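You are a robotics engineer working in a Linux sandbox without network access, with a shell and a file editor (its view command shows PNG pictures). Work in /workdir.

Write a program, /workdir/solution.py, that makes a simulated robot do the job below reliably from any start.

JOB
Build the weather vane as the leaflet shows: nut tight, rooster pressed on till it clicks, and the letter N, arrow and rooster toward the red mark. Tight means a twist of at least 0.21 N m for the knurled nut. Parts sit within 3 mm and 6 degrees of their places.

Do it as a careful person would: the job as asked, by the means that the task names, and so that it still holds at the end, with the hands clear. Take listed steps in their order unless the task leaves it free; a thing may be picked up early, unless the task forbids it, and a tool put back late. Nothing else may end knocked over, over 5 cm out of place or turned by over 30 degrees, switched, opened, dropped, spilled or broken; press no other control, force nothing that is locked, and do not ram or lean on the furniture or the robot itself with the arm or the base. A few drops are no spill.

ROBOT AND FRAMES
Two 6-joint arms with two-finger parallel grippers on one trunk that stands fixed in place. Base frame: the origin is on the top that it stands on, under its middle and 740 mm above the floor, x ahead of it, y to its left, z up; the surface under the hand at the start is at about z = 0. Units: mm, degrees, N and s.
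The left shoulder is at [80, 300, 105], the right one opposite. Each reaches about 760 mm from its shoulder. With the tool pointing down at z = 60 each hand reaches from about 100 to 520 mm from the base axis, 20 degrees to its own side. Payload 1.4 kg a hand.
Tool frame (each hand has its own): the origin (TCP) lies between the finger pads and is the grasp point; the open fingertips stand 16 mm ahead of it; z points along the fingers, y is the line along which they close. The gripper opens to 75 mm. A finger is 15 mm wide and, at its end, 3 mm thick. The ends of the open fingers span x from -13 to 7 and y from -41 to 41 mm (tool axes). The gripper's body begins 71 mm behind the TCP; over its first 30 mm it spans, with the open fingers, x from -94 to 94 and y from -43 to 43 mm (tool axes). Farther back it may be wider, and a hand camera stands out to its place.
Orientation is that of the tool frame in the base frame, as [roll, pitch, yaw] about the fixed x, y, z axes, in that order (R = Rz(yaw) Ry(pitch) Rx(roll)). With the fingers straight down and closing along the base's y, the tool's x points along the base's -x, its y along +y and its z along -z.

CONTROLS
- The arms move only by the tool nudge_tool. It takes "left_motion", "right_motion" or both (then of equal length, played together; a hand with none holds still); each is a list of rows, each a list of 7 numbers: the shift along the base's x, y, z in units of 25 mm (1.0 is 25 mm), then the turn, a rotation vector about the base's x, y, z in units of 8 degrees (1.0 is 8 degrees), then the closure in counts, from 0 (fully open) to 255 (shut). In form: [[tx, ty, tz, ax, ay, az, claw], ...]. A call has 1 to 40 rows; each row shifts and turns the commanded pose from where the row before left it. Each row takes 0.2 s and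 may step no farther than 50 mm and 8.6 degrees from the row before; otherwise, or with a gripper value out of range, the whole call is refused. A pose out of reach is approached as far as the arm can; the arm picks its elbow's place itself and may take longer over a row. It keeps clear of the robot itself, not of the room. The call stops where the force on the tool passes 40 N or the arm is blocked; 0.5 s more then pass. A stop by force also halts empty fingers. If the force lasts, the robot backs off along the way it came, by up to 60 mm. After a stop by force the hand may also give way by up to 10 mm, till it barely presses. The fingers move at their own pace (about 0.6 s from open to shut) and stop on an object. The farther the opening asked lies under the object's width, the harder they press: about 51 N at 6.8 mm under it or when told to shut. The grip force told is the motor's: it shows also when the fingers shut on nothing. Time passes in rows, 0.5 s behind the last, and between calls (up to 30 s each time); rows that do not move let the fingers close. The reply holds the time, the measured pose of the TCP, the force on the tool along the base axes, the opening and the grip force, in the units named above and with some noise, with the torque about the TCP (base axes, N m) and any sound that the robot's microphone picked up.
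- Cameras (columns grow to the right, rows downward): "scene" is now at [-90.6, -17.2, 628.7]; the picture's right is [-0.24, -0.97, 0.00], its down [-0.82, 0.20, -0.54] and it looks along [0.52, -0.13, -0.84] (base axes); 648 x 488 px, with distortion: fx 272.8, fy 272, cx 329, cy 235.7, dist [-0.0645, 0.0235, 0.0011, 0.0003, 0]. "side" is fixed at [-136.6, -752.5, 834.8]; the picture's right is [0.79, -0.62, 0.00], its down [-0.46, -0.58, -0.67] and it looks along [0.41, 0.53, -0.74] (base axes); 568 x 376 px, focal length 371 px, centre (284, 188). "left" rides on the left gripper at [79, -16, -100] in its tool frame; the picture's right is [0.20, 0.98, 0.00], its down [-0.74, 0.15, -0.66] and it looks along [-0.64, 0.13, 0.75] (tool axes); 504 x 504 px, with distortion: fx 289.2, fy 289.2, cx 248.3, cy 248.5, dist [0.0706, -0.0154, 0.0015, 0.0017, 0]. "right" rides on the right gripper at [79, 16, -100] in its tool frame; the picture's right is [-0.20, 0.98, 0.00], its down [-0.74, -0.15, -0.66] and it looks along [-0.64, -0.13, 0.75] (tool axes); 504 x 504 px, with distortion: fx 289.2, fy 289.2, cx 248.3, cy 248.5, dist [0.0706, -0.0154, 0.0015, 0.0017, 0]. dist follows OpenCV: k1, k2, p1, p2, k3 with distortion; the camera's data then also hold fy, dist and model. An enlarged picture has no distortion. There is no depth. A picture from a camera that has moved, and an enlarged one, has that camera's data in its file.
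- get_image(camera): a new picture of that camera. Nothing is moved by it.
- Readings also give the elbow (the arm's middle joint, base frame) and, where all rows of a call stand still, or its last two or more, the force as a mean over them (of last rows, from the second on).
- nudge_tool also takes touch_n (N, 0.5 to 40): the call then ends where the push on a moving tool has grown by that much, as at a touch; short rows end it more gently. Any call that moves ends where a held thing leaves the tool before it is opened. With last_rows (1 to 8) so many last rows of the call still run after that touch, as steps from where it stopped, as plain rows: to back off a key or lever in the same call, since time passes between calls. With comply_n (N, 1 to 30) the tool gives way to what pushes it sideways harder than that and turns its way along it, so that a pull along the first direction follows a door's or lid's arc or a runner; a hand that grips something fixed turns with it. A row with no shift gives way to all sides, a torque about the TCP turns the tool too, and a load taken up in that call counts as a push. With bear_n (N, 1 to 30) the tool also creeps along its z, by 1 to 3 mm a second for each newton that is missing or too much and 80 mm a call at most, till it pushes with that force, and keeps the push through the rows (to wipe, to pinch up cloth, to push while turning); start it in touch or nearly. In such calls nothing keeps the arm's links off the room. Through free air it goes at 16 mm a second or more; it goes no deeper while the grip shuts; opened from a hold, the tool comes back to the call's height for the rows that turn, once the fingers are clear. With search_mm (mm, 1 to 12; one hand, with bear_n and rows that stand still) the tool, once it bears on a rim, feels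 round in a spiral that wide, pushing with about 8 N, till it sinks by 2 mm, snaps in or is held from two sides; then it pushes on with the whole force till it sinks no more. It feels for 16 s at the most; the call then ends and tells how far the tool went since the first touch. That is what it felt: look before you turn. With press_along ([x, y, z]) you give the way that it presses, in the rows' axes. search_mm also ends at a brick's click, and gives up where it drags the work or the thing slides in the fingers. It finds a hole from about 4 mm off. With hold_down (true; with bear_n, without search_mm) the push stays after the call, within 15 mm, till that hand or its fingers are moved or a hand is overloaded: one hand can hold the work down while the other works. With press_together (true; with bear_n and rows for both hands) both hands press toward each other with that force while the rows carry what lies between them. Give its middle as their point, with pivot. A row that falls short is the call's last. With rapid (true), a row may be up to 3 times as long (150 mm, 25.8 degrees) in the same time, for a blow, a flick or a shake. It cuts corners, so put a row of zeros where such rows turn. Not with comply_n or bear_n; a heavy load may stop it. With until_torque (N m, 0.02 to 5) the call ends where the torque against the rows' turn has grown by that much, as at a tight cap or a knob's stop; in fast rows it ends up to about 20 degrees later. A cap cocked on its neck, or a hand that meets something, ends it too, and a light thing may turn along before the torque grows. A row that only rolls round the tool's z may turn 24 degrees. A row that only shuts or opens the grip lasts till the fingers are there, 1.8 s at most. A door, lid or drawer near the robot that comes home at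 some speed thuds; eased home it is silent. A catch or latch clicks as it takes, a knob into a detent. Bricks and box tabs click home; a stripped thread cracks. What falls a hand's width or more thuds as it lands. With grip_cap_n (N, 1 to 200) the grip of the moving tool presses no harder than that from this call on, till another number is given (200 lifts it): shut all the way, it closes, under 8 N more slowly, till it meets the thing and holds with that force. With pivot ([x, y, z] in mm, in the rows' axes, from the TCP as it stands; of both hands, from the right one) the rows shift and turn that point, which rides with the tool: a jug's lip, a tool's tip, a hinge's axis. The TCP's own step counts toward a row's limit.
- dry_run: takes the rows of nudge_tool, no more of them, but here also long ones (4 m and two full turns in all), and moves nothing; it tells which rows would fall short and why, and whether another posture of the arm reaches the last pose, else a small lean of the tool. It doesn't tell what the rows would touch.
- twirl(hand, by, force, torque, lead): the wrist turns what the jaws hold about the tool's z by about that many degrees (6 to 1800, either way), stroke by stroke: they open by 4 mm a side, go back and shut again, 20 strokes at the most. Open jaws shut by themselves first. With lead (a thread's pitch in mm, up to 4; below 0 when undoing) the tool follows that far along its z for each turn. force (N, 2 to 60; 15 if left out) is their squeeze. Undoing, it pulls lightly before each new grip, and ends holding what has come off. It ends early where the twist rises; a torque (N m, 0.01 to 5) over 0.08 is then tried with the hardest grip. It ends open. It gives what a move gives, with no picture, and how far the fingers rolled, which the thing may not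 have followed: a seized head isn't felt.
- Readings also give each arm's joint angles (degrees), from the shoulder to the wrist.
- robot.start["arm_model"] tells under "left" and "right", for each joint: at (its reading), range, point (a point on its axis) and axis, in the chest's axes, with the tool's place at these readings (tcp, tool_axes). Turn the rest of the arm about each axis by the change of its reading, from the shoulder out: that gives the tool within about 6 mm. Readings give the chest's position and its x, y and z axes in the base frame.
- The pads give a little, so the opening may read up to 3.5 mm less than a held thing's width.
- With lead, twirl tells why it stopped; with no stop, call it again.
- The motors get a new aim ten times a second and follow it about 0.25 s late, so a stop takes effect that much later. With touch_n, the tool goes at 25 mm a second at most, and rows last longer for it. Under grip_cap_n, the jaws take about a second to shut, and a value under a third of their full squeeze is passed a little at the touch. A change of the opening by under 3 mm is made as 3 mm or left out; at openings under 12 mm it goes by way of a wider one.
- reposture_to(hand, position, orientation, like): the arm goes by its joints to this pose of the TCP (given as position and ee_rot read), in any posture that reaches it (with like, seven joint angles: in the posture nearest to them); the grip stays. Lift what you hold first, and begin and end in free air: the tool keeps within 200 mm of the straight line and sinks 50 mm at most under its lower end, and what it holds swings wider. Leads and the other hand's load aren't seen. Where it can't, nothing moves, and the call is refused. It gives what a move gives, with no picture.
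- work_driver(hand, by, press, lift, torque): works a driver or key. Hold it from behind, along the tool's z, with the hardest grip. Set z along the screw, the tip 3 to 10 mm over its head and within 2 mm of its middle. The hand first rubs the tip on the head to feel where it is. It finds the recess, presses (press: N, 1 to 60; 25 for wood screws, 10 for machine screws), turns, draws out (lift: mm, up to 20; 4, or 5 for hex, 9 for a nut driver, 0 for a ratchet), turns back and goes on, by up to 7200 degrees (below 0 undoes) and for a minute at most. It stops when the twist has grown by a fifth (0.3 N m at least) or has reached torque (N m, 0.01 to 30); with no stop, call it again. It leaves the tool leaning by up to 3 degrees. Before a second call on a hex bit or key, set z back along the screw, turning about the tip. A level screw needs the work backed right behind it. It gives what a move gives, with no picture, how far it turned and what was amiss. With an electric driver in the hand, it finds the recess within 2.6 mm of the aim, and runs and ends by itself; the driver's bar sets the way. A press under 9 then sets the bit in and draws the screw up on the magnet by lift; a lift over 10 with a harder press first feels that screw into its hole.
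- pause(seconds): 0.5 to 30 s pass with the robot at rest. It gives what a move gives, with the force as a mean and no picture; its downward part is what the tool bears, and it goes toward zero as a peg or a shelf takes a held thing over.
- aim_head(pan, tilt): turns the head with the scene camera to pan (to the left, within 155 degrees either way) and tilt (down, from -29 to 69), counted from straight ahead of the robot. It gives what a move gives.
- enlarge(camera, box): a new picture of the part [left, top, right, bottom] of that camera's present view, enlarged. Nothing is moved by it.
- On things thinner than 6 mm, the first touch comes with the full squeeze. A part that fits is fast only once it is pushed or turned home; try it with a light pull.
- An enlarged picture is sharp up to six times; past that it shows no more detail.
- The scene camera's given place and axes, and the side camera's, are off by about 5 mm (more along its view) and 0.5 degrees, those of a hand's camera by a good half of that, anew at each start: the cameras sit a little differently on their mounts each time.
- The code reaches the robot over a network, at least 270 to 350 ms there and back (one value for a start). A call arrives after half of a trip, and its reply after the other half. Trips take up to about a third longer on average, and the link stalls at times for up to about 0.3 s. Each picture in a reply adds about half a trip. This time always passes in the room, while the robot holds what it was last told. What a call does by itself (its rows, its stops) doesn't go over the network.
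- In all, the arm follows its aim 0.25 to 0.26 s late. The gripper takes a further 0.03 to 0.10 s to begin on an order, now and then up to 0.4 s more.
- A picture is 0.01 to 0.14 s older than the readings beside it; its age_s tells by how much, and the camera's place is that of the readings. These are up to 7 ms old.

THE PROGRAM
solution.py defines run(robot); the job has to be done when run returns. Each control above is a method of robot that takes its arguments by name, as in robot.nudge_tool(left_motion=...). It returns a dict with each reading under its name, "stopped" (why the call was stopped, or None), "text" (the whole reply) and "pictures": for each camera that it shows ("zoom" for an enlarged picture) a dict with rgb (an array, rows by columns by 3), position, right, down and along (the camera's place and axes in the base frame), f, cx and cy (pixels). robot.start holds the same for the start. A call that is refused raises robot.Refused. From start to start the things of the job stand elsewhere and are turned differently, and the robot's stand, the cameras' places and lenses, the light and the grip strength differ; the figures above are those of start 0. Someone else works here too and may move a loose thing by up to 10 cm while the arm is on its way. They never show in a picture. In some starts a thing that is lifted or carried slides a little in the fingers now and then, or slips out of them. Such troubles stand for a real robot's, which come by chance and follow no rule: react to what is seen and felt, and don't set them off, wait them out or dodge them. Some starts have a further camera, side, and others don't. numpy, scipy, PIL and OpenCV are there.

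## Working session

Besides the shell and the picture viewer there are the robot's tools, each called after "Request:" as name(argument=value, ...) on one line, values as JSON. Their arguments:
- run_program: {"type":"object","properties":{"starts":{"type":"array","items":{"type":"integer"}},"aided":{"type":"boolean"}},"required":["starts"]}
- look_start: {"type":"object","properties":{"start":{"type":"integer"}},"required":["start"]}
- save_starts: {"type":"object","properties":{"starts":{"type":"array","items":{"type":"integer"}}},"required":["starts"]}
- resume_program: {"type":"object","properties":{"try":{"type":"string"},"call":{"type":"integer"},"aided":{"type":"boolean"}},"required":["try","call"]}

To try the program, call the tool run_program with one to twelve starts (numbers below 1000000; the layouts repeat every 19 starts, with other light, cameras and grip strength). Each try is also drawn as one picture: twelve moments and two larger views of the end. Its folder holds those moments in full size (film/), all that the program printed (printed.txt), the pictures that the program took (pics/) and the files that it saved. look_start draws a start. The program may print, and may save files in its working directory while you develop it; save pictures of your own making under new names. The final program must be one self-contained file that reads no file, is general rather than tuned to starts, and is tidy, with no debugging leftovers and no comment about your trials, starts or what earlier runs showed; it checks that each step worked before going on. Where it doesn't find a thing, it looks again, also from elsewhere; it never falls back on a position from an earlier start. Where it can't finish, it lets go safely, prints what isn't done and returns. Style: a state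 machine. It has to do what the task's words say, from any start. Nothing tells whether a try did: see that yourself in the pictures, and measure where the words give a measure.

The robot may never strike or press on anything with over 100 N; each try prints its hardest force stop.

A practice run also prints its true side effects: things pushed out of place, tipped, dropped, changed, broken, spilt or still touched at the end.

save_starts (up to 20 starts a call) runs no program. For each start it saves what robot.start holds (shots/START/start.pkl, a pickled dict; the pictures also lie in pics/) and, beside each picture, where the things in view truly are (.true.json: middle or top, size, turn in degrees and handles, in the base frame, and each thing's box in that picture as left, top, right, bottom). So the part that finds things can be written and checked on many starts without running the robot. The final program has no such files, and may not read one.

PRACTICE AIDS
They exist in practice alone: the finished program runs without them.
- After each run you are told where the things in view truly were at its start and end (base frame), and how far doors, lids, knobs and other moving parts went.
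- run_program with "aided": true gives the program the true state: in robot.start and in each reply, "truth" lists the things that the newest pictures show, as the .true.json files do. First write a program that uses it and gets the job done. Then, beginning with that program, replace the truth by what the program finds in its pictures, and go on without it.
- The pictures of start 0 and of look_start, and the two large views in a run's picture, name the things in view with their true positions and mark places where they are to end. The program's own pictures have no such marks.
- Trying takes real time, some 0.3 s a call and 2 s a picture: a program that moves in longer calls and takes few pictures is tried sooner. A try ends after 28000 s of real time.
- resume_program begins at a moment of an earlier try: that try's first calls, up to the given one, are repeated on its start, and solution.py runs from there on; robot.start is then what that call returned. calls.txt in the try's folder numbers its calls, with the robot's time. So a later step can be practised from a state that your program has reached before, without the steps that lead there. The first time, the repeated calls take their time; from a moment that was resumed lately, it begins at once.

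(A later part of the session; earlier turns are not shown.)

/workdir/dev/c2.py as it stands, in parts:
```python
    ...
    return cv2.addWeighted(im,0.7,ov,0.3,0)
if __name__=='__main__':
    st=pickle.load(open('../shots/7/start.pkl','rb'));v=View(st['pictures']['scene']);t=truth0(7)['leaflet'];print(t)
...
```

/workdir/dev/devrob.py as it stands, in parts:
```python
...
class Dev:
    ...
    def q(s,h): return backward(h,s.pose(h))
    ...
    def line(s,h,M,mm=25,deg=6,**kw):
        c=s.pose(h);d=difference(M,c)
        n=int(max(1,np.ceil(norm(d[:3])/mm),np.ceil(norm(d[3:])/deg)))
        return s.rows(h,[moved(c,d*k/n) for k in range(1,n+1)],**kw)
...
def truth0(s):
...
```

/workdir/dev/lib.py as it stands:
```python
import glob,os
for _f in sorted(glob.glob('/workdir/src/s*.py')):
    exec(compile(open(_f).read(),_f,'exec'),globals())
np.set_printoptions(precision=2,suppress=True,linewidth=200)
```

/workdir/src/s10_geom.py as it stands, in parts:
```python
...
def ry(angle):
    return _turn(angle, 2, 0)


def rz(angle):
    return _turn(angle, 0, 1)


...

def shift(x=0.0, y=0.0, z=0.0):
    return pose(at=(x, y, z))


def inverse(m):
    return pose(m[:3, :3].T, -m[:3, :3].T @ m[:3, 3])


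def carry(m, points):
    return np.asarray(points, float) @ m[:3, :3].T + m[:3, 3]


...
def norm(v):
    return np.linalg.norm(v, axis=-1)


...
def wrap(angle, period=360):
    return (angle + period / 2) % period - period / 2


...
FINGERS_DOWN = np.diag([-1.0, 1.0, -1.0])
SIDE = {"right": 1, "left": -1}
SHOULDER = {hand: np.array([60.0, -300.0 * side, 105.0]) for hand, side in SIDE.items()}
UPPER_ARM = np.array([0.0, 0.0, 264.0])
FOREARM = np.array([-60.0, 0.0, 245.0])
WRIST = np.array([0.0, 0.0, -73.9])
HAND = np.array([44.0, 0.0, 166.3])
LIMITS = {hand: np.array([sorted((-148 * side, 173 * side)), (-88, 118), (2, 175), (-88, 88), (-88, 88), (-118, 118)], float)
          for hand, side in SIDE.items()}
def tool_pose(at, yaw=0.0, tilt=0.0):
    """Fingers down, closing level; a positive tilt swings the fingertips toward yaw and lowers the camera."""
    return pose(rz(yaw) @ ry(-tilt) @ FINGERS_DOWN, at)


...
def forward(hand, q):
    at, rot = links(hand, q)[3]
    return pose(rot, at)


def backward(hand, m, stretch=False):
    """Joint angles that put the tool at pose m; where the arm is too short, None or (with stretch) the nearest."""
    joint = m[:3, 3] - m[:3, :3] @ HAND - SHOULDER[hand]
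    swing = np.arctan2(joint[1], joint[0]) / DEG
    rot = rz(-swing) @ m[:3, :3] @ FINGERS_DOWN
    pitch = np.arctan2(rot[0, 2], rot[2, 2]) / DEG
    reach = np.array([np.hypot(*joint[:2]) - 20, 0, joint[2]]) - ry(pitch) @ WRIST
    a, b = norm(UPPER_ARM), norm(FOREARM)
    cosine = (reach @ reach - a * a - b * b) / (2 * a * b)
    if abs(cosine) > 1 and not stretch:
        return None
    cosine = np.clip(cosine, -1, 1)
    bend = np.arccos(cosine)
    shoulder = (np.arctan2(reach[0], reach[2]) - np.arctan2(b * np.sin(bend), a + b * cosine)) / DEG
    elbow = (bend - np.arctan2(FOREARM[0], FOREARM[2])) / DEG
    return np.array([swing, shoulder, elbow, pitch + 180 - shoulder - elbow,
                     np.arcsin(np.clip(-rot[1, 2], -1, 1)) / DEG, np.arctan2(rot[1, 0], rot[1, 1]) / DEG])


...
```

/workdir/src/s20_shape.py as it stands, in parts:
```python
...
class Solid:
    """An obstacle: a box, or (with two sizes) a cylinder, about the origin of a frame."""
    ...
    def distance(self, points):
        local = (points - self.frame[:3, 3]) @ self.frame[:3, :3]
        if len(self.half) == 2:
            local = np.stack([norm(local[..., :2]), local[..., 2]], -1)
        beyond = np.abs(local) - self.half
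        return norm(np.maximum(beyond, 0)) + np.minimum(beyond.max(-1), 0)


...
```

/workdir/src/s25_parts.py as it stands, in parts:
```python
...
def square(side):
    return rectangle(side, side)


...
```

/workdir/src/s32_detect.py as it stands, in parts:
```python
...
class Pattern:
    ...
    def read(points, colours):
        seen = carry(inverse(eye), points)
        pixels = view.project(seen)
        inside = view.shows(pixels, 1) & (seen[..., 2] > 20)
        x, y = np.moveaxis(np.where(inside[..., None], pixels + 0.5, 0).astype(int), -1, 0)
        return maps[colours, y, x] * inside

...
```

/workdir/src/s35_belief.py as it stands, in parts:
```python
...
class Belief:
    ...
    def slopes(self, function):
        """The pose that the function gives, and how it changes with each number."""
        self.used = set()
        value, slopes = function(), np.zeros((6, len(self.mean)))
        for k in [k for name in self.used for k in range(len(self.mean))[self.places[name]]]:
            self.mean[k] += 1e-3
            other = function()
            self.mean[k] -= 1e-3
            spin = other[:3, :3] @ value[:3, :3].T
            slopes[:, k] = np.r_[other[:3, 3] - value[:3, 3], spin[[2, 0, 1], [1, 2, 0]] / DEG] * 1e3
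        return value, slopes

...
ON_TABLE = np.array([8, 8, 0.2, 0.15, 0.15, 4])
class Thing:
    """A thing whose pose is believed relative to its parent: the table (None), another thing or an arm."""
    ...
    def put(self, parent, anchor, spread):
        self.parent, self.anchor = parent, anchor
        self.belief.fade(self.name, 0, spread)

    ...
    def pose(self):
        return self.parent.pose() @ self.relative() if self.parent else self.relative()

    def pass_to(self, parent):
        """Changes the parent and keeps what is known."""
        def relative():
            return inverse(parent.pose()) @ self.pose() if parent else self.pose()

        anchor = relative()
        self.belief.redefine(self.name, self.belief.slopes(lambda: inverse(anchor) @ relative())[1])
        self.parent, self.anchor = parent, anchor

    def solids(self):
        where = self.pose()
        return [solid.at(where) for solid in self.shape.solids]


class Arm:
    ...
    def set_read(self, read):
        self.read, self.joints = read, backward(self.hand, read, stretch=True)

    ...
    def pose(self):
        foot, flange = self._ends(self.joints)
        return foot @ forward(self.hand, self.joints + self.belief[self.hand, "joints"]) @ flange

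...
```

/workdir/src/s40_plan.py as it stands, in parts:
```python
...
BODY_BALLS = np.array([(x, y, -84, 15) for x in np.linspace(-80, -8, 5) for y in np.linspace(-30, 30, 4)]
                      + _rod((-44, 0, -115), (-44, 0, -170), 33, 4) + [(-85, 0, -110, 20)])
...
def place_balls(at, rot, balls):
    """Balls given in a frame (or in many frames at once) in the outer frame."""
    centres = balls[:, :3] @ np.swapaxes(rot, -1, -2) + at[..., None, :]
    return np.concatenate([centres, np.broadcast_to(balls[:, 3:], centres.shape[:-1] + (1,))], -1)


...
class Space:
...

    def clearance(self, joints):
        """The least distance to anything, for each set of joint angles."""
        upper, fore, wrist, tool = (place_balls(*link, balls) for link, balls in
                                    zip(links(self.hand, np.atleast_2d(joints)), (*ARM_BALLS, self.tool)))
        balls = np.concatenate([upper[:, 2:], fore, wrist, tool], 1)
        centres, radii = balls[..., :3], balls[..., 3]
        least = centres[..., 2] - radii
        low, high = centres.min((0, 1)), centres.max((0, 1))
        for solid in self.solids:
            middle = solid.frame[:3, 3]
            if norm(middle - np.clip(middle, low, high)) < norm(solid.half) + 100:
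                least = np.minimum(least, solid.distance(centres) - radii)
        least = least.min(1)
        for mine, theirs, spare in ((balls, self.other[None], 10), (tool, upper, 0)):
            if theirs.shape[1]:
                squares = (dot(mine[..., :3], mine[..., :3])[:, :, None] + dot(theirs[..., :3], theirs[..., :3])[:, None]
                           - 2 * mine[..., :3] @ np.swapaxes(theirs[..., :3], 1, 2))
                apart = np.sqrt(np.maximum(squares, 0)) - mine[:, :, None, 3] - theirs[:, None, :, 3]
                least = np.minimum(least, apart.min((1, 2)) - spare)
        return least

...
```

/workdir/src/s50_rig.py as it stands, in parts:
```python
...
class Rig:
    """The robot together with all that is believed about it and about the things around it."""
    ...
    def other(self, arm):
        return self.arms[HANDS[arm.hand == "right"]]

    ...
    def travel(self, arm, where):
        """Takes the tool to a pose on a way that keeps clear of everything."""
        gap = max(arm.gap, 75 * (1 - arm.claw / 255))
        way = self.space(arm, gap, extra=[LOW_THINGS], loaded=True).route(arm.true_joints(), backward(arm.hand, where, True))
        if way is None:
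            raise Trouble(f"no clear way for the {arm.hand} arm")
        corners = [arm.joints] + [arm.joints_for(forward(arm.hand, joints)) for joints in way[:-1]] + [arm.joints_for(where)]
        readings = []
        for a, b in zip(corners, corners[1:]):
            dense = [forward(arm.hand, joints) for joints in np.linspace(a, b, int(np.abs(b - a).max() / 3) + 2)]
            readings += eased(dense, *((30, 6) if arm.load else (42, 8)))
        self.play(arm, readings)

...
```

```bash
cd /workdir && python3 - <<'E'
p='src/s10_geom.py';s=open(p).read()
s=s[:s.index('def backward(')]+'''def backward(hand, m):
    """Joint angles that put the tool at pose m (or at many poses); where the arm is too short it is fully stretched."""
    joint = m[..., :3, 3] - m[..., :3, :3] @ HAND - SHOULDER[hand]
    swing = np.arctan2(joint[..., 1], joint[..., 0]) / DEG
    rot = rz(-swing) @ m[..., :3, :3] @ FINGERS_DOWN
    pitch = np.arctan2(rot[..., 0, 2], rot[..., 2, 2]) / DEG
    wrist = ry(pitch) @ WRIST
    out, up = norm(joint[..., :2]) - 20 - wrist[..., 0], joint[..., 2] - wrist[..., 2]
    a, b = norm(UPPER_ARM), norm(FOREARM)
    bend = np.arccos(np.clip((out * out + up * up - a * a - b * b) / (2 * a * b), -1, 1))
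    shoulder = (np.arctan2(out, up) - np.arctan2(b * np.sin(bend), a + b * np.cos(bend))) / DEG
    elbow = (bend - np.arctan2(FOREARM[0], FOREARM[2])) / DEG
    return np.stack([swing, shoulder, elbow, pitch + 180 - shoulder - elbow, np.arcsin(np.clip(-rot[..., 1, 2], -1, 1)) / DEG,
                     np.arctan2(rot[..., 1, 0], rot[..., 1, 1]) / DEG], -1)


def joint_room(hand, q):
    """Degrees left to the nearest joint limit; the elbow also keeps away from full stretch."""
    return np.minimum(np.minimum(q - LIMITS[hand][:, 0], LIMITS[hand][:, 1] - q).min(-1), q[..., 2] - 28)


'''
s=s.replace('''def shift(x=0.0''','''def spin(angle):
    return pose(rz(angle))


def shift(x=0.0''')
open(p,'w').write(s)
p='src/s35_belief.py';s=open(p).read()
s=s.replace(", stretch=True)",")")
s=s.replace('''    def pass_to(self, parent):
        """Changes the parent and keeps what is known."""
        def relative():
            return inverse(parent.pose()) @ self.pose() if parent else self.pose()
''','''    def pass_to(self, parent, symmetry=np.eye(4)):
        """Changes the parent, or the choice among frames in which the thing looks the same, and keeps what is known."""
        def relative():
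            return (inverse(parent.pose()) @ self.pose() if parent else self.pose()) @ symmetry
''')
s=s.replace("spin = other[:3, :3]","turn = other[:3, :3]").replace("spin[[2, 0, 1]","turn[[2, 0, 1]")
open(p,'w').write(s)
p='src/s50_rig.py';s=open(p).read()
s=s.replace("backward(arm.hand, where, True)","backward(arm.hand, where)")
open(p,'w').write(s)
p='src/s40_plan.py';s=open(p).read()
s=s.replace('''    def clearance(self, joints):
        """The least distance to anything, for each set of joint angles."""''','''    def clearance(self, joints, tips=1):
        """The least distance to anything, for each set of joint angles; that of the fingertips counts tips times."""''')
s=s.replace('''        least = least.min(1)
''','''        least[:, -len(self.tool):] *= np.where(self.tool[:, 2] > -15, tips, 1)
        least = least.min(1)
''')
open(p,'w').write(s)
E
cat > src/s55_grips.py <<'E'
# ---------------------------------------------------------------- the leaflet's steps and how each part is held

ANY_TURN = range(0, 360, 15)
QUARTERS = (0, 90, 180, 270)
STANDOFF = shift(z=-55)


class Hold:
    """A grip on a part: the tool's pose in the part's frame, the part's width there, and how unwelcome the grip is."""

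    def __init__(self, centre, yaw, tilt, ahead, width, cost=0.0):
        self.tool = tool_pose(centre, yaw, tilt) @ shift(z=-ahead)
        self.tilt, self.width, self.cost = tilt, width, cost
        self.opening = float(np.clip(width + 24, 40, 75))


class Part:
    """A step of the leaflet: the part goes to its seat on the host, which it first meets at the entry height above it."""

    def __init__(self, name, host, seat, entry, holds, same=(0,), pull=10):
        self.name, self.host, self.seat, self.entry, self.holds, self.same, self.pull = name, host, seat, entry, holds, same, pull
        self.turns = ANY_TURN if name == "arrow" else same
        self.shortfalls = [self.shortfall(hold) if host == "mast" else 0 for hold in holds]

    def shortfall(self, hold):
        """How far above the seat the hand has to stop, because the mast's tip would meet its palm."""
        balls = place_balls(hold.tool[:3, 3] + self.seat[:3, 3], hold.tool[:3, :3], BODY_BALLS)
        return next(rise for rise in range(0, 200, 2)
                    if (SHAPES["mast"].solids[-1].distance(balls[:, :3] + rise * UP) - balls[:, 3]).min() > 4)


def on_mast(name, height, holds, same=ANY_TURN):
    return Part(name, "mast", shift(z=height), 176 - height, holds, same)


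def on_cross(name, bearing, turn, same=(0,)):
    holds = [Hold((0, 0, 25), yaw, tilt, 0, 6, abs(tilt - 25) / 50) for yaw in (0, 180) for tilt in (10, 18, 25, 33, 41, 50)]
    return Part(name, "cross", spin(bearing) @ shift(85.2, 0, 18) @ spin(turn - bearing), 13, holds, same, 22)


PARTS = [
    Part("mast", "base", shift(z=55), 32, [Hold((0, 0, z), 0, tilt, 0, 12, cost) for z, tilt, cost in
                                           ((45, 62, 0), (70, 57, 0.1), (95, 47, 0.3), (105, 38, 0.3), (112, 28, 0.3))], QUARTERS, 42),
    on_mast("sleeve", 6, [Hold((0, 0, 16), 0, tilt, 5, 28) for tilt in (30, 36, 42, 46)]),
    on_mast("large ball", 31, [Hold((0, 0, 25), 0, tilt, 3, 56) for tilt in (30, 36, 42, 46, 50)]),
    on_mast("cross", 81, [Hold((0, 0, 18), 0, tilt, 11, 24.8, abs(tilt - 38) / 50) for tilt in (22, 30, 38, 45)], QUARTERS),
    on_cross("S", 180, 0), on_cross("N", 0, 0), on_cross("W", 90, 90, (0, 180)), on_cross("E", 270, 90),
    on_mast("small ball", 105, [Hold((0, 0, 16), 0, tilt, 5, 40, abs(tilt - 35) / 50) for tilt in (20, 28, 35, 42)]),
    on_mast("nut", 137, [Hold((0, 0, 9), 0, tilt, 12, 30.7, abs(tilt - 33) / 50) for tilt in (20, 26, 33, 40)]),
    on_mast("arrow", 151, [Hold((0, 0, 39), yaw, tilt, 9, 21.8, abs(tilt - 40) / 50) for yaw in (90, 270) for tilt in (33, 40, 47, 55)]
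            + [Hold((0, 0, 22), yaw, tilt, 6, 21.7, 0.4) for yaw in (0, 180) for tilt in (25, 32)], (0,)),
    Part("rooster", "arrow", shift(z=46), 12, [Hold((x, 0, 40), yaw, tilt, 4, 6, abs(tilt - 50) / 50)
                                               for x, yaw in ((-4, 0), (3, 180)) for tilt in (42, 50, 58, 65)], pull=22)]


class Plan:
    """Which arm takes a part, with which hold, from which side, and how the part is turned at its goal."""

    def __init__(self, cost, arm, part, index, side, turn):
        self.cost, self.arm, self.side, self.turn = cost, arm, side, turn
        self.hold, self.shortfall = part.holds[index], part.shortfalls[index]


def strain(space, poses):
    """How awkward each list of tool poses is; infinite where one is out of reach or too close to something."""
    poses = np.array(poses)
    joints = backward(space.hand, poses)
    room = joint_room(space.hand, joints).min(-1)
    cost, able = np.full(room.shape, np.inf), room > 4
    if able.any():
        clear = np.concatenate([space.clearance(some.reshape(-1, 6), 4).reshape(len(some), -1).min(1)
                                for some in np.array_split(joints[able], able.sum() // 30 + 1)])
        twisted = np.square(joints[able][..., 4:] / 100).sum(-1).max(-1)
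        cost[able] = np.where(clear > 3, 2 * np.maximum(1 - clear / 20, 0) ** 2 + np.maximum(1 - room[able] / 20, 0) ** 2
                              + 0.5 * twisted, np.inf)
    return cost


def pick_poses(where, hold, pull):
    grip = where @ hold.tool
    return [grip @ STANDOFF, grip @ shift(z=-25), grip, shift(z=pull) @ grip]


def place_poses(goal, tool, low, high):
    return [goal @ shift(z=rise) @ tool for rise in (high, (low + high) / 2, low)] + [goal @ shift(z=low) @ tool @ shift(z=-40)]


def pick_costs(rig, arm, part, thing):
    """The strain of picking, for each hold and each side."""
    space = rig.space(arm, max(hold.opening for hold in part.holds), [thing])
    return strain(space, [[pick_poses(thing.pose() @ spin(side), hold, part.pull) for side in part.same] for hold in part.holds])


def place_costs(rig, arm, part, thing, tools, shortfalls):
    """The strain of placing, for each of these tool poses on the part and each turn."""
    seat = rig.things[part.host].pose() @ part.seat
    space = rig.space(arm, max(hold.width for hold in part.holds) + 12, [thing])
    cost = strain(space, [[place_poses(seat @ spin(turn), tool, low, part.entry + 12) for turn in part.turns]
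                          for tool, low in zip(tools, shortfalls)])
    if part.name == "arrow":
        cost += np.abs(wrap(np.array(part.turns))) / 60 + (np.array(part.turns) != 0)
    return cost + np.array(shortfalls)[:, None] / 25


def plan_part(rig, part, arms=None):
    """The best way to take a part straight to its seat, or None."""
    thing, plans = rig.things[part.name], []
    for arm in arms or rig.arms.values():
        picks = pick_costs(rig, arm, part, thing)
        places = place_costs(rig, arm, part, thing, [hold.tool for hold in part.holds], part.shortfalls)
        plans += [Plan(picks[k].min() + places[k].min() + hold.cost, arm, part, k,
                       part.same[picks[k].argmin()], part.turns[places[k].argmin()]) for k, hold in enumerate(part.holds)]
    best = min(plans, key=lambda plan: plan.cost)
    return best if np.isfinite(best.cost) else None


E
cat > dev/sim.py <<'E'
"""Offline stand-in: a rig with true things and parked arms."""
from devrob import *
import time
BASES={0:(340,-102,-85),1:(332,-150,-85),2:(392,2,-95),3:(416,-146,-40),4:(392,-298,-90),5:(348,-250,-90),6:(388,-194,-90),7:(380,202,-90),8:(396,-102,-90),9:(396,-98,-90),10:(388,-102,-90),11:(332,-142,-90),12:(396,50,-90),13:(384,-90,-90),14:(396,-10,-90),15:(396,2,-90),16:(384,2,-90),17:(380,-102,-90),18:(388,-190,-90)}
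def true_pose(n,t):
    F=pose(rz(t['yaw']),[*t['centre'][:2],t['foot_top_z'][0]])
    return F@{'mast':shift(z=32),'rooster':shift(8.5,0,12),'arrow':shift(-6.7),'can':shift(x=70),'leaflet':shift(y=-90),**{k:shift(z=13) for k in 'SNWE'}}.get(n,np.eye(4))
def add(rig,n,F,parent=None,spread=ON_TABLE):
    t=rig.things[n]=Thing(rig.belief,n);t.put(parent,F,spread);return t
def from_truth(rig,s):
    T=truth0(s)
    for n,t in T.items():
        if n not in SLOTS: add(rig,n,true_pose(n,t))
    for n in SLOTS: add(rig,n,SLOTS[n],rig.things['holder'],(.5,.5,.4,1.2,1.2,1.5))
    b=BASES[s%19];add(rig,'base',pose(rz(b[2]),(b[0],b[1],0)))
class R0: pass
def offline(s):
    r=R0();r.start=pickle.load(open(f'/workdir/shots/{s}/start.pkl','rb'));rig=Rig(r);from_truth(rig,s)
    for h,a in rig.arms.items(): a.set_read(forward(h,[-SIDE[h]*45,-25,100,70,0,0]))
    return rig
if __name__=='__main__':
    print([(p.name,p.shortfalls) for p in PARTS if any(p.shortfalls)])
    for s in range(19):
        rig=offline(s);o=[];t0=time.time()
        for p in PARTS:
            pl=plan_part(rig,p)
            o.append(p.name[:3]+':'+('%s%d/%.1f%s'%(pl.arm.hand[0].upper(),pl.hold.tilt,pl.cost-pl.shortfall/25,'@%d'%pl.turn if p.name=='arrow' and pl.turn else '') if pl else 'NONE'))
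            rig.things[p.name].put(rig.things[p.host],p.seat,ON_TABLE)
        print(s,' '.join(o),'%.1fs'%(time.time()-t0))
E
cd dev && python3 sim.py
```

```text
[('sleeve', [72, 66, 60, 52]), ('large ball', [40, 36, 30, 20, 16])]
0 mas:R62/0.2 sle:R46/1.3 lar:L50/1.3 cro:R38/0.4 S:L25/1.5 N:NONE W:R33/0.3 E:NONE sma:L42/1.0 nut:R33/0.7 arr:L55/2.9@90 roo:NONE 1.2s
1 mas:L57/0.4 sle:R46/1.3 lar:R50/1.4 cro:R38/0.4 S:L33/0.6 N:NONE W:R33/0.3 E:NONE sma:R35/0.4 nut:NONE arr:R32/2.5@315 roo:L65/2.4 1.0s
2 mas:R62/0.2 sle:L46/1.4 lar:R36/3.1 cro:R45/0.8 S:NONE N:NONE W:R50/1.1 E:L33/1.2 sma:R42/0.4 nut:R33/1.0 arr:L40/2.2@330 roo:NONE 0.8s
3 mas:R62/0.1 sle:R46/1.7 lar:R50/1.4 cro:R38/0.4 S:L50/0.9 N:NONE W:R33/0.7 E:R25/1.2 sma:R35/0.2 nut:R33/0.7 arr:R32/3.4@255 roo:NONE 0.9s
4 mas:R62/0.0 sle:R46/1.3 lar:R46/1.4 cro:R38/0.3 S:NONE N:NONE W:R25/0.9 E:R25/0.8 sma:R35/0.3 nut:R33/0.6 arr:R40/0.1 roo:NONE 0.8s
5 mas:R62/0.3 sle:R46/1.8 lar:R50/1.4 cro:R38/0.4 S:L50/1.1 N:NONE W:R33/0.3 E:NONE sma:R35/0.2 nut:R26/1.1 arr:NONE roo:NONE 0.9s
6 mas:R62/0.2 sle:R46/1.3 lar:R50/1.3 cro:R38/0.3 S:NONE N:NONE W:R33/0.4 E:NONE sma:R42/0.9 nut:R33/0.7 arr:R55/0.5 roo:NONE 1.0s
7 mas:L38/0.5 sle:L46/1.6 lar:L46/1.7 cro:L38/0.4 S:NONE N:NONE W:L33/0.4 E:NONE sma:L35/0.2 nut:L33/0.6 arr:L40/0.0 roo:NONE 1.0s
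8 mas:R62/0.3 sle:R46/1.3 lar:R42/1.5 cro:R38/0.6 S:L33/1.7 N:NONE W:R33/0.3 E:L50/1.5 sma:NONE nut:R33/0.8 arr:R32/2.6@315 roo:NONE 0.9s
9 mas:R62/0.3 sle:R46/1.3 lar:R50/1.4 cro:R38/0.6 S:L41/0.9 N:NONE W:R33/0.4 E:L50/1.3 sma:R35/0.2 nut:R33/0.7 arr:R40/3.5@240 roo:L65/2.5 1.1s
10 mas:R62/0.4 sle:R46/1.3 lar:R46/1.2 cro:R38/0.5 S:L41/1.2 N:NONE W:R33/0.3 E:L50/1.6 sma:R35/0.2 nut:R33/0.9 arr:R40/3.8@240 roo:NONE 1.1s
11 mas:R57/0.3 sle:R46/1.3 lar:L50/1.4 cro:R38/0.4 S:NONE N:NONE W:R33/0.3 E:NONE sma:R35/0.2 nut:R26/1.5 arr:R47/0.4 roo:NONE 1.0s
12 mas:L57/0.4 sle:L46/1.3 lar:L50/1.4 cro:L45/0.5 S:NONE N:NONE W:L41/1.2 E:L33/0.7 sma:R42/0.6 nut:R40/1.2 arr:L47/0.6 roo:NONE 0.8s
13 mas:R62/0.4 sle:R46/1.3 lar:R46/1.2 cro:R38/2.8 S:L33/1.4 N:NONE W:R33/0.4 E:L50/1.5 sma:R35/0.4 nut:R33/0.7 arr:NONE roo:NONE 0.8s
14 mas:L57/0.3 sle:L46/1.3 lar:R50/1.3 cro:R45/0.6 S:NONE N:NONE W:R50/1.0 E:L33/1.4 sma:R35/0.4 nut:R33/0.9 arr:L55/0.8 roo:NONE 0.8s
15 mas:L57/0.4 sle:L46/1.6 lar:L50/1.3 cro:R45/0.9 S:NONE N:L41/2.4 W:L41/1.3 E:L33/0.9 sma:R42/0.4 nut:L33/1.1 arr:L47/0.9 roo:NONE 1.1s
16 mas:R62/0.3 sle:R46/1.4 lar:L50/1.4 cro:R45/0.9 S:NONE N:NONE W:R41/0.7 E:L33/1.1 sma:L35/0.3 nut:R33/0.9 arr:L47/3.0@105 roo:NONE 0.9s
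17 mas:R62/0.2 sle:L46/1.4 lar:R46/1.3 cro:R38/0.4 S:NONE N:NONE W:R33/0.3 E:L50/1.9 sma:R35/0.2 nut:R33/0.6 arr:L55/2.5@330 roo:NONE 0.7s
18 mas:R62/0.1 sle:R46/1.4 lar:R46/1.4 cro:R38/0.4 S:NONE N:NONE W:R33/0.2 E:NONE sma:R35/0.2 nut:R33/0.9 arr:R55/0.8 roo:NONE 0.8s
```

```bash
cd /workdir/dev && cat > p1.py <<'E'
from sim import *
import sys
for s in map(int,sys.argv[1].split(',')):
    rig=offline(s)
    for p in PARTS:
        th=rig.things[p.name]
        if p.name in sys.argv[2].split(','):
            for h,arm in rig.arms.items():
                sp=rig.space(arm,40,[th]);sp2=rig.space(arm,18,[th]);o=[]
                seat=rig.things[p.host].pose()@p.seat
                for hold in p.holds:
                    r=[]
                    for S,P in((sp,pick_poses(th.pose(),hold,p.pull)),(sp2,place_poses(seat,hold.tool,0,p.entry+12))):
                        q=backward(h,np.array(P));m=np.minimum(q-LIMITS[h][:,0],LIMITS[h][:,1]-q);m[:,2]=np.minimum(m[:,2],q[:,2]-28);m=m.min(0)
                        r.append('j%d:%d'%(m.argmin()+1,m.min()) if m.min()<4 else 'c%d'%S.clearance(q,4).min())
                    o.append('%d[%s]'%(hold.tilt,' '.join(r)))
                print(s,p.name,h[0],' '.join(o))
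        th.put(rig.things[p.host],p.seat,ON_TABLE)
E
python3 p1.py 0,6,16 S,N,E,rooster
```

```text
0 S r 10[j6:-52 j4:-38] 18[j6:-53 j4:-42] 25[j6:-54 j4:-45] 33[j6:-55 j4:-50] 41[j6:-56 j4:-55] 50[j6:-57 j4:-61] 10[j3:-14 j4:-20] 18[j3:-14 j4:-6] 25[j3:-14 j4:2] 33[j3:-14 c16] 41[c-3 c15] 50[c-4 c10]
0 S l 10[c29 j4:-22] 18[c32 j4:-7] 25[c36 c36] 33[j6:-1 c36] 41[j6:-11 c34] 50[j6:-22 c32] 10[c39 j4:-37] 18[c36 j4:-42] 25[c24 j4:-46] 33[j6:2 j4:-51] 41[j6:-7 j4:-56] 50[j6:-19 j4:-62]
0 N r 10[j6:-51 j4:-14] 18[j6:-52 j4:-18] 25[j6:-53 j4:-23] 33[j6:-54 j4:-29] 41[j6:-55 j4:-35] 50[j6:-56 j4:-43] 10[j3:-14 j4:-8] 18[j3:-14 j4:-6] 25[j3:2 j4:-6] 33[c8 j4:-6] 41[c-3 j4:-7] 50[c-4 j4:-9]
0 N l 10[c25 j3:-14] 18[c29 j3:-14] 25[c32 j3:-14] 33[c35 j3:-14] 41[c37 j3:-14] 50[j6:-7 c0] 10[c34 j6:-36] 18[c32 j6:-38] 25[j6:-3 j4:-40] 33[j6:-12 j4:-46] 41[j6:-20 j4:-52] 50[j6:-29 j4:-58]
0 E r 10[j6:-48 j4:-2] 18[j6:-50 j4:3] 25[j6:-51 c36] 33[j6:-52 c36] 41[j6:-54 c34] 50[j6:-55 c32] 10[c42 j6:-22] 18[c41 j6:-26] 25[c40 j4:-32] 33[c38 j4:-40] 41[c37 j4:-49] 50[c34 j4:-59]
0 E l 10[c42 j4:-24] 18[c41 j4:-23] 25[c40 j4:-22] 33[c38 j4:-21] 41[c32 j4:-21] 50[c12 j4:-11] 10[j6:-13 j4:-31] 18[j6:-19 j4:-33] 25[j6:-24 j4:-36] 33[j6:-29 j4:-40] 41[j6:-34 j4:-45] 50[j6:-40 j4:-51]
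0 rooster r 42[j6:-50 j4:-65] 50[j6:-52 j4:-71] 58[j4:-56 j4:-77] 65[j4:-61 j4:-83] 42[c31 j4:-36] 50[c12 j4:-25] 58[c-5 j4:-21] 65[c-17 j4:-21]
0 rooster l 42[j4:3 j3:-14] 50[j6:-4 j3:-14] 58[j6:-14 c18] 65[j6:-24 c5] 42[j6:-8 j4:-62] 50[j6:-16 j4:-68] 58[j6:-25 j4:-74] 65[j6:-33 j4:-79]
6 S r 10[j6:-29 j4:-28] 18[j6:-32 j4:-41] 25[j6:-34 j4:-44] 33[j4:-39 j4:-48] 41[j4:-44 j4:-53] 50[j4:-50 j4:-59] 10[j3:-14 j4:-16] 18[c36 j4:-8] 25[c24 j4:-2] 33[c9 j4:2] 41[c-3 c15] 50[c-4 c10]
6 S l 10[c27 j4:-15] 18[c15 j3:-14] 25[c7 j3:-14] 33[c0 j3:-14] 41[c-2 j3:-14] 50[c-1 c32] 10[j6:-34 j4:-31] 18[j6:-38 j4:-36] 25[j6:-42 j4:-40] 33[j6:-45 j4:-45] 41[j6:-48 j4:-51] 50[j6:-51 j4:-57]
6 N r 10[j6:-24 j4:-13] 18[j6:-28 j4:-15] 25[j4:-35 j4:-18] 33[j4:-40 j4:-22] 41[j4:-45 j4:-26] 50[j4:-51 j4:-32] 10[c34 j4:-12] 18[c32 j4:-13] 25[c24 j4:-14] 33[c8 j4:-16] 41[c-3 j4:-19] 50[c-4 j4:-24]
6 N l 10[c25 j3:-14] 18[c29 j3:-14] 25[c32 j3:-14] 33[c31 j3:-14] 41[c23 j3:-14] 50[c17 j3:-14] 10[j6:-40 j6:-32] 18[j6:-43 j6:-34] 25[j6:-46 j4:-36] 33[j6:-48 j4:-42] 41[j6:-51 j4:-48] 50[j6:-53 j4:-55]
6 E r 10[j6:-12 j4:0] 18[j6:-17 c30] 25[j6:-21 c36] 33[j6:-26 c36] 41[j6:-31 c34] 50[j4:-47 c32] 10[c42 j6:-38] 18[c41 j6:-41] 25[c33 j6:-43] 33[c19 j6:-46] 41[c15 j4:-52] 50[c5 j4:-64]
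6 E l 10[c42 j4:-17] 18[c41 j4:-15] 25[c40 j3:-14] 33[c38 j3:-14] 41[c32 j3:-14] 50[c12 j3:-14] 10[j6:-47 j4:-26] 18[j6:-49 j4:-29] 25[j6:-50 j4:-33] 33[j6:-52 j4:-37] 41[j6:-53 j4:-42] 50[j4:-55 j4:-48]
6 rooster r 42[j4:-43 j4:-61] 50[j4:-49 j4:-67] 58[j4:-54 j4:-73] 65[j4:-59 j4:-79] 42[c31 j4:-44] 50[c12 j4:-47] 58[c-5 j4:-53] 65[c-17 j4:-57]
6 rooster l 42[c46 j3:-14] 50[c44 j3:-14] 58[c36 j3:-14] 65[c20 j3:-14] 42[j6:-40 j4:-57] 50[j6:-44 j4:-64] 58[j6:-48 j4:-70] 65[j6:-51 j4:-75]
16 S r 10[j6:-47 j4:-32] 18[j6:-49 j4:-36] 25[j6:-50 j4:-41] 33[j6:-51 j4:-46] 41[j6:-52 j4:-51] 50[j6:-54 j4:-58] 10[j3:-14 j4:-17] 18[j3:-14 j3:-14] 25[j3:-14 j3:-14] 33[j3:-14 j3:-14] 41[j3:-14 c15] 50[j3:-14 c10]
16 S l 10[c29 j4:-18] 18[j6:-1 j4:-8] 25[j6:-8 j4:-1] 33[j6:-16 c36] 41[j6:-24 c34] 50[j6:-31 c32] 10[c39 j4:-34] 18[c36 j4:-41] 25[c24 j4:-44] 33[c9 j4:-49] 41[c-3 j4:-53] 50[c-4 j4:-59]
16 N r 10[j6:-46 j4:-37] 18[j6:-47 j4:-41] 25[j6:-49 j4:-44] 33[j6:-50 j4:-48] 41[j6:-51 j4:-53] 50[j6:-53 j4:-59] 10[j3:-14 j4:-19] 18[j3:-14 j4:-8] 25[j3:-14 j4:-1] 33[j3:-14 c36] 41[j3:-14 c34] 50[c-4 c32]
16 N l 10[c25 j4:-17] 18[c29 j3:-14] 25[c32 j3:-14] 33[j6:-4 j3:-14] 41[j6:-13 c14] 50[j6:-23 c0] 10[c34 j4:-32] 18[c32 j4:-36] 25[c24 j4:-41] 33[c8 j4:-46] 41[j6:-1 j4:-51] 50[j6:-13 j4:-58]
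16 E r 10[j6:-43 j4:-16] 18[j6:-44 j4:-5] 25[j6:-46 j4:1] 33[j6:-48 c36] 41[j6:-50 c34] 50[j6:-52 c32] 10[j3:-14 j4:-32] 18[j3:-14 j4:-42] 25[c40 j4:-45] 33[c38 j4:-50] 41[c37 j4:-55] 50[c34 j4:-61]
16 E l 10[c42 j4:-15] 18[c41 j4:-5] 25[c40 j4:2] 33[c38 c36] 41[c32 c34] 50[c12 c32] 10[j6:3 j4:-30] 18[j6:-4 j4:-42] 25[j6:-10 j4:-46] 33[j6:-18 j4:-50] 41[j6:-25 j4:-55] 50[j6:-33 j4:-61]
16 rooster r 42[j6:-47 j4:-61] 50[j6:-49 j4:-67] 58[j4:-54 j4:-73] 65[j4:-60 j4:-79] 42[j3:-14 j4:-17] 50[j3:-14 j3:-14] 58[j3:-14 c18] 65[c-17 c4]
16 rooster l 42[j6:-9 j4:-17] 50[j6:-17 j3:-14] 58[j6:-26 c18] 65[j6:-34 c5] 42[c31 j4:-62] 50[j6:0 j4:-67] 58[j6:-10 j4:-73] 65[j6:-21 j4:-79]
```

```bash
cd /workdir && python3 - <<'E'
p='src/s55_grips.py';s=open(p).read()
a=s.index('def on_cross');b=s.index('PARTS = [')
s=s[:a]+'''def on_cross(name, bearing, turn, edges, same=(0,)):
    """A letter is held by its faces or by its edges, which lie at these two places along it."""
    holds = [Hold((0, 0, 19), yaw, tilt, 5, 6, abs(tilt - 30) / 50) for yaw in (0, 180) for tilt in (15, 23, 31, 39, 47)]
    holds += [Hold((np.mean(edges), 0, 16), yaw, tilt, 6, np.ptp(edges), 0.3 + abs(tilt - 33) / 50)
              for yaw in (90, 270) for tilt in (17, 25, 33, 41, 48)]
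    return Part(name, "cross", spin(bearing) @ shift(85.2, 0, 18) @ spin(turn - bearing), 13, holds, same, 22)


'''+s[b:]
s=s.replace('''on_cross("S", 180, 0), on_cross("N", 0, 0), on_cross("W", 90, 90, (0, 180)), on_cross("E", 270, 90),''',
'''on_cross("S", 180, 0, (-14.9, 15)), on_cross("N", 0, 0, (-15, 15)),
    on_cross("W", 90, 90, (-20.2, 20.2), (0, 180)), on_cross("E", 270, 90, (-13.2, 14.8)),''')
s=s.replace('''ANY_TURN if name == "arrow" else same''','''ANY_TURN if name in ("arrow", "rooster") else same''')
s=s.replace('''if part.name == "arrow":''','''if part.name in ("arrow", "rooster"):''')
open(p,'w').write(s)
E
cd dev && sed -i "s/'%s%d\/%.1f%s'%(pl.arm.hand\[0\].upper(),/'%s%d\/%.1f%s'%(pl.arm.hand[0].upper()+('e' if p.host=='cross' and pl.hold.width>9 else ''),/; s/p.name=='arrow' and/p.name in('arrow','rooster') and/" sim.py && python3 sim.py
```

```text
[('sleeve', [72, 66, 60, 52]), ('large ball', [40, 36, 30, 20, 16])]
0 mas:R62/0.2 sle:R46/1.3 lar:L50/1.3 cro:R38/0.4 S:NONE N:NONE W:R31/0.1 E:Re33/1.5 sma:L42/1.0 nut:R33/0.7 arr:L55/2.9@90 roo:R50/2.0@330 1.2s
1 mas:L57/0.4 sle:R46/1.3 lar:R50/1.4 cro:R38/0.4 S:L31/0.5 N:Re48/2.4 W:R31/0.1 E:NONE sma:R35/0.4 nut:NONE arr:R32/2.5@315 roo:L58/2.1@15 1.0s
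2 mas:R62/0.2 sle:L46/1.4 lar:R36/3.1 cro:R45/0.8 S:Le33/1.6 N:Le48/2.3 W:R47/0.9 E:L31/1.0 sma:R42/0.4 nut:R33/1.0 arr:L40/2.2@330 roo:L50/3.8@255 0.9s
3 mas:R62/0.1 sle:R46/1.7 lar:R50/1.4 cro:R38/0.4 S:L47/0.8 N:NONE W:R31/0.5 E:R23/1.3 sma:R35/0.2 nut:R33/0.7 arr:R32/3.4@255 roo:R50/3.3@270 0.9s
4 mas:R62/0.0 sle:R46/1.3 lar:R46/1.4 cro:R38/0.3 S:Re33/1.6 N:Re48/2.2 W:R23/1.1 E:R23/1.0 sma:R35/0.3 nut:R33/0.6 arr:R40/0.1 roo:R50/3.1@300 0.8s
5 mas:R62/0.3 sle:R46/1.8 lar:R50/1.4 cro:R38/0.4 S:L47/1.0 N:Re48/2.5 W:R31/0.1 E:NONE sma:R35/0.2 nut:R26/1.1 arr:NONE roo:R50/2.5@300 0.9s
6 mas:R62/0.2 sle:R46/1.3 lar:R50/1.3 cro:R38/0.3 S:Re33/1.7 N:Re48/2.3 W:R31/0.2 E:NONE sma:R42/0.9 nut:R33/0.7 arr:R55/0.5 roo:R50/2.3@315 1.0s
7 mas:L38/0.5 sle:L46/1.6 lar:L46/1.7 cro:L38/0.4 S:Le33/1.8 N:Le48/2.9 W:L31/0.2 E:NONE sma:L35/0.2 nut:L33/0.6 arr:L40/0.0 roo:L50/3.0@270 0.9s
8 mas:R62/0.3 sle:R46/1.3 lar:R42/1.5 cro:R38/0.6 S:L39/1.5 N:Re48/2.5 W:R31/0.2 E:Re33/1.0 sma:NONE nut:R33/0.8 arr:R32/2.6@315 roo:R50/2.0@330 0.8s
9 mas:R62/0.3 sle:R46/1.3 lar:R50/1.4 cro:R38/0.6 S:L39/0.8 N:Re48/2.3 W:R31/0.3 E:Re33/0.9 sma:R35/0.2 nut:R33/0.7 arr:R40/3.5@240 roo:L58/2.2@30 1.1s
10 mas:R62/0.4 sle:R46/1.3 lar:R46/1.2 cro:R38/0.5 S:L39/1.0 N:Re48/2.4 W:R31/0.2 E:Re33/1.0 sma:R35/0.2 nut:R33/0.9 arr:R40/3.8@240 roo:L58/2.7@30 1.1s
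11 mas:R57/0.3 sle:R46/1.3 lar:L50/1.4 cro:R38/0.4 S:NONE N:NONE W:R31/0.1 E:Re33/2.0 sma:R35/0.2 nut:R26/1.5 arr:R47/0.4 roo:R50/2.0@315 1.0s
12 mas:L57/0.4 sle:L46/1.3 lar:L50/1.4 cro:L45/0.5 S:NONE N:NONE W:L39/1.0 E:L31/0.6 sma:R42/0.6 nut:R40/1.2 arr:L47/0.6 roo:NONE 1.0s
13 mas:R62/0.4 sle:R46/1.3 lar:R46/1.2 cro:R38/2.8 S:L39/1.4 N:Re48/2.5 W:R31/0.2 E:Re33/0.8 sma:R35/0.4 nut:R33/0.7 arr:NONE roo:NONE 1.0s
14 mas:L57/0.3 sle:L46/1.3 lar:R50/1.3 cro:R45/0.6 S:Le33/1.6 N:NONE W:R47/0.9 E:L31/1.3 sma:R35/0.4 nut:R33/0.9 arr:L55/0.8 roo:L50/4.1@255 0.9s
15 mas:L57/0.4 sle:L46/1.6 lar:L50/1.3 cro:R45/0.9 S:Le25/2.1 N:NONE W:L39/1.4 E:L39/0.8 sma:R42/0.4 nut:L33/1.1 arr:L47/0.9 roo:NONE 1.2s
16 mas:R62/0.3 sle:R46/1.4 lar:L50/1.4 cro:R45/0.9 S:Le33/1.6 N:NONE W:R39/0.6 E:L31/1.0 sma:L35/0.3 nut:R33/0.9 arr:L47/3.0@105 roo:NONE 1.0s
17 mas:R62/0.2 sle:L46/1.4 lar:R46/1.3 cro:R38/0.4 S:NONE N:NONE W:R31/0.1 E:Re33/1.4 sma:R35/0.2 nut:R33/0.6 arr:L55/2.5@330 roo:R50/1.9@330 0.9s
18 mas:R62/0.1 sle:R46/1.4 lar:R46/1.4 cro:R38/0.4 S:NONE N:NONE W:R31/0.1 E:NONE sma:R35/0.2 nut:R33/0.9 arr:R55/0.8 roo:R50/2.1@315 0.9s
```

```bash
cd /workdir/dev && cat > p2.py <<'E'
from sim import *
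def room(h,P):
    q=backward(h,np.array(P));m=np.minimum(q-LIMITS[h][:,0],LIMITS[h][:,1]-q);m[:,2]=np.minimum(m[:,2],q[:,2]-18);m=m.min(0);return m.min(),m.argmin()+1,q
for s in range(19):
    rig=offline(s);line=[]
    for p in PARTS:
        th=rig.things[p.name]
        if p.name in 'SNE':
            seat=rig.things[p.host].pose()@p.seat;best=[]
            for h,arm in rig.arms.items():
                sp=rig.space(arm,40,[th]);sp2=rig.space(arm,18,[th])
                for yaw in (0,90,180,270):
                    for tilt in range(-30,72,3):
                        T=tool_pose((0,0,17),yaw,tilt)@shift(z=-6);g=th.pose()@T
                        a=room(h,[g,shift(z=18)@g,g@shift(z=-35)]);b=room(h,[seat@T,shift(z=18)@seat@T,seat@T@shift(z=-30)])
                        m=min(a[0],b[0])
                        if m>-12 and min(sp.clearance(a[2],4).min(),sp2.clearance(b[2],4).min())>2: best.append((m,'%s%d/%d %s'%(h[0],yaw,tilt,'p%d'%a[1] if a[0]<b[0] else 'P%d'%b[1])))
            line.append('%s %3d %-14s'%(p.name,*max(best)) if best else p.name+' ---               ')
        th.put(rig.things[p.host],p.seat,ON_TABLE)
    print('%2d'%s,' | '.join(line))
E
python3 p2.py; python3 -c "
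import pickle;d=pickle.load(open('/workdir/shots/0/start.pkl','rb'))
m=d['arm_model']['right'];print([ (j['range']) for j in m['joints']] if 'joints' in m else m)"
```

```text
 0 S   8 l0/27 p6       | N   3 l0/45 p6       | E  14 r90/48 p4     
 1 S  27 l0/39 p4       | N  35 r90/54 p5      | E   3 r90/36 P4     
 2 S  31 l90/39 p3      | N  19 l90/45 p3      | E  15 l0/33 p6      
 3 S  29 l0/36 P4       | N  36 r90/45 P4      | E  30 l270/54 p6    
 4 S  34 r90/39 p3      | N  29 r90/33 P4      | E  15 r0/24 P4      
 5 S  34 l0/51 p6       | N  27 r90/51 p4      | E  -5 r90/12 P4     
 6 S  41 r90/48 p4      | N  45 r90/45 P4      | E   0 r90/33 P4     
 7 S  27 l90/33 p4      | N  26 l90/36 p4      | E   0 l90/-30 P4    
 8 S  20 l90/39 p3      | N  29 r90/54 p4      | E  26 r90/63 P5     
 9 S  38 r90/51 p4      | N  44 r90/48 p5      | E  26 r90/60 P4     
10 S  22 l90/42 p3      | N  36 r90/54 p5      | E  26 r90/63 P5     
11 S  10 r180/33 p3     | N  -3 r180/24 P4     | E   9 r90/36 P4     
12 S  10 l90/21 P4      | N   6 l0/33 P4       | E  43 r90/54 p3     
13 S  21 l90/39 p3      | N  34 r90/57 p5      | E  30 r90/60 P4     
14 S  29 l90/39 p3      | N  16 l90/48 p3      | E  13 l0/36 p6      
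15 S  15 l90/27 P4      | N  16 l90/45 p3      | E  44 r90/54 p5     
16 S  25 l90/36 p3      | N  -4 r180/39 p3     | E  20 l0/42 P4      
17 S   7 l90/30 P4      | N  -1 r180/33 P4     | E  14 r90/42 p4     
18 S  14 l90/48 p3      | N  -4 l90/30 P3      | E   1 r90/33 P4     
{'at': [0.24, 24.89, 0.0, 72.81, 82.54, 89.9, 0.36], 'range': [[-148.0, 173.0], [-88.0, 118.0], [0.0, 0.0], [2.0, 175.0], [-88.0, 88.0], [2.0, 178.0], [-118.0, 118.0]], 'point': [[60.0, -300.0, -40.9], [80.0, -299.9, 0.0], [80.0, -299.9, 0.0], [191.1, -299.4, 239.5], [441.9, -298.4, 266.1], [481.1, -298.2, 192.0], [441.5, -298.3, 156.8]], 'axis': [[0.0, 0.0, 1.0], [-0.0042, 1.0, 0.0], [0.0, 0.0, 0.0], [-0.0042, 1.0, 0.0], [-0.0042, 1.0, 0.0], [-1.0, -0.0042, 0.0042], [-0.0042, 0.0018, -1.0]], 'slides': [False, False, False, False, False, False, False], 'tcp': [396.9, -298.0, 26.0], 'tool_axes': [[-1.0, 0.0021, 0.0042], [0.0021, 1.0, 0.0018], [-0.0042, 0.0018, -1.0]]}
```

```bash
cd /workdir/dev && cat > p3.py <<'E'
from sim import *
def room(h,P):
    q=backward(h,np.array(P));m=np.minimum(q-LIMITS[h][:,0],LIMITS[h][:,1]-q);m[:,2]=np.minimum(m[:,2],q[:,2]-20);m=m.min(0);return m.min(),m.argmin()+1,q
pts=SHAPES['rooster'].sharp[:,:3]
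def palm(T):
    p=carry(inverse(T),pts);return Solid(shift(-44,0,-85),100,86,30).distance(p).min()
for z in (34,40,46):
  print(z,[(yaw,tilt,round(palm(tool_pose((0,0,z),yaw,tilt)@shift(z=-6)))) for yaw in (0,180) for tilt in (25,35,45,55)])
for s in range(19):
    rig=offline(s);line=[]
    for p in PARTS:
        th=rig.things[p.name]
        if p.name =='rooster':
            seat=rig.things[p.host].pose()@p.seat
            for h,arm in rig.arms.items():
                sp=rig.space(arm,40,[th]);best=[]
                for yaw in (0,180):
                  for z in (34,40,46):
                    for tilt in range(20,72,3):
                        T=tool_pose((0,0,z),yaw,tilt)@shift(z=-6);g=th.pose()@T
                        if palm(T)<3: continue
                        a=room(h,[g,shift(z=18)@g,g@shift(z=-35)])
                        b=max([room(h,[seat@spin(t)@T,shift(z=18)@seat@spin(t)@T,seat@spin(t)@T@shift(z=-30)]) for t in range(0,360,20)],key=lambda r:r[0])
                        m=min(a[0],b[0])
                        if m>-12 and sp.clearance(a[2],4).min()>2: best.append((m,'%s%d/%d z%d %s'%(h[0],yaw,tilt,z,'p%d'%a[1] if a[0]<b[0] else 'P%d'%b[1])))
                line.append('%3d %-18s'%max(best) if best else '---                   ')
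        th.put(rig.things[p.host],p.seat,ON_TABLE)
    print('%2d'%s,' | '.join(line))
E
python3 p3.py
```

```text
34 [(0, 25, 7), (0, 35, 1), (0, 45, 0), (0, 55, 2), (180, 25, 4), (180, 35, 5), (180, 45, 7), (180, 55, 12)]
40 [(0, 25, 13), (0, 35, 7), (0, 45, 5), (0, 55, 6), (180, 25, 10), (180, 35, 10), (180, 45, 12), (180, 55, 15)]
46 [(0, 25, 18), (0, 35, 13), (0, 45, 9), (0, 55, 9), (180, 25, 15), (180, 35, 14), (180, 45, 16), (180, 55, 19)]
 0  34 r180/56 z46 P4     |   0 l0/50 z46 p6      
 1  21 r180/47 z34 P4     |  25 l0/59 z46 p6      
 2  -6 r180/56 z46 p3     |  21 l180/47 z34 p4    
 3  30 r180/50 z34 p4     |  10 l0/62 z46 p3      
 4  26 r180/50 z34 p4     |  -6 l0/71 z46 P3      
 5  29 r180/56 z46 P4     |  17 l0/71 z40 p5      
 6  34 r180/56 z46 P4     |  21 l0/68 z46 p3      
 7  -6 r180/68 z46 p3     |  32 l180/56 z46 p3    
 8  37 r180/56 z46 P4     |   8 l0/53 z40 P3      
 9  34 r180/53 z40 P4     |  29 l0/59 z46 p5      
10  29 r180/50 z40 P4     |  17 l0/56 z46 p6      
11  32 r180/56 z46 P4     |  -4 l0/53 z46 p6      
12  -6 r180/59 z46 p3     |   4 l180/38 z34 P4    
13  20 r180/56 z46 p3     |  13 l0/53 z46 p6      
14  -6 r180/56 z46 p3     |  20 l180/47 z34 p4    
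15  -6 r180/62 z46 p3     |   5 l0/44 z40 p6      
16  -6 r180/56 z46 p3     |  10 l180/44 z34 p6    
17  37 r180/56 z46 P4     |  -6 l180/47 z46 P3    
18  34 r180/56 z46 P4     |  -6 l180/44 z46 P3    
```

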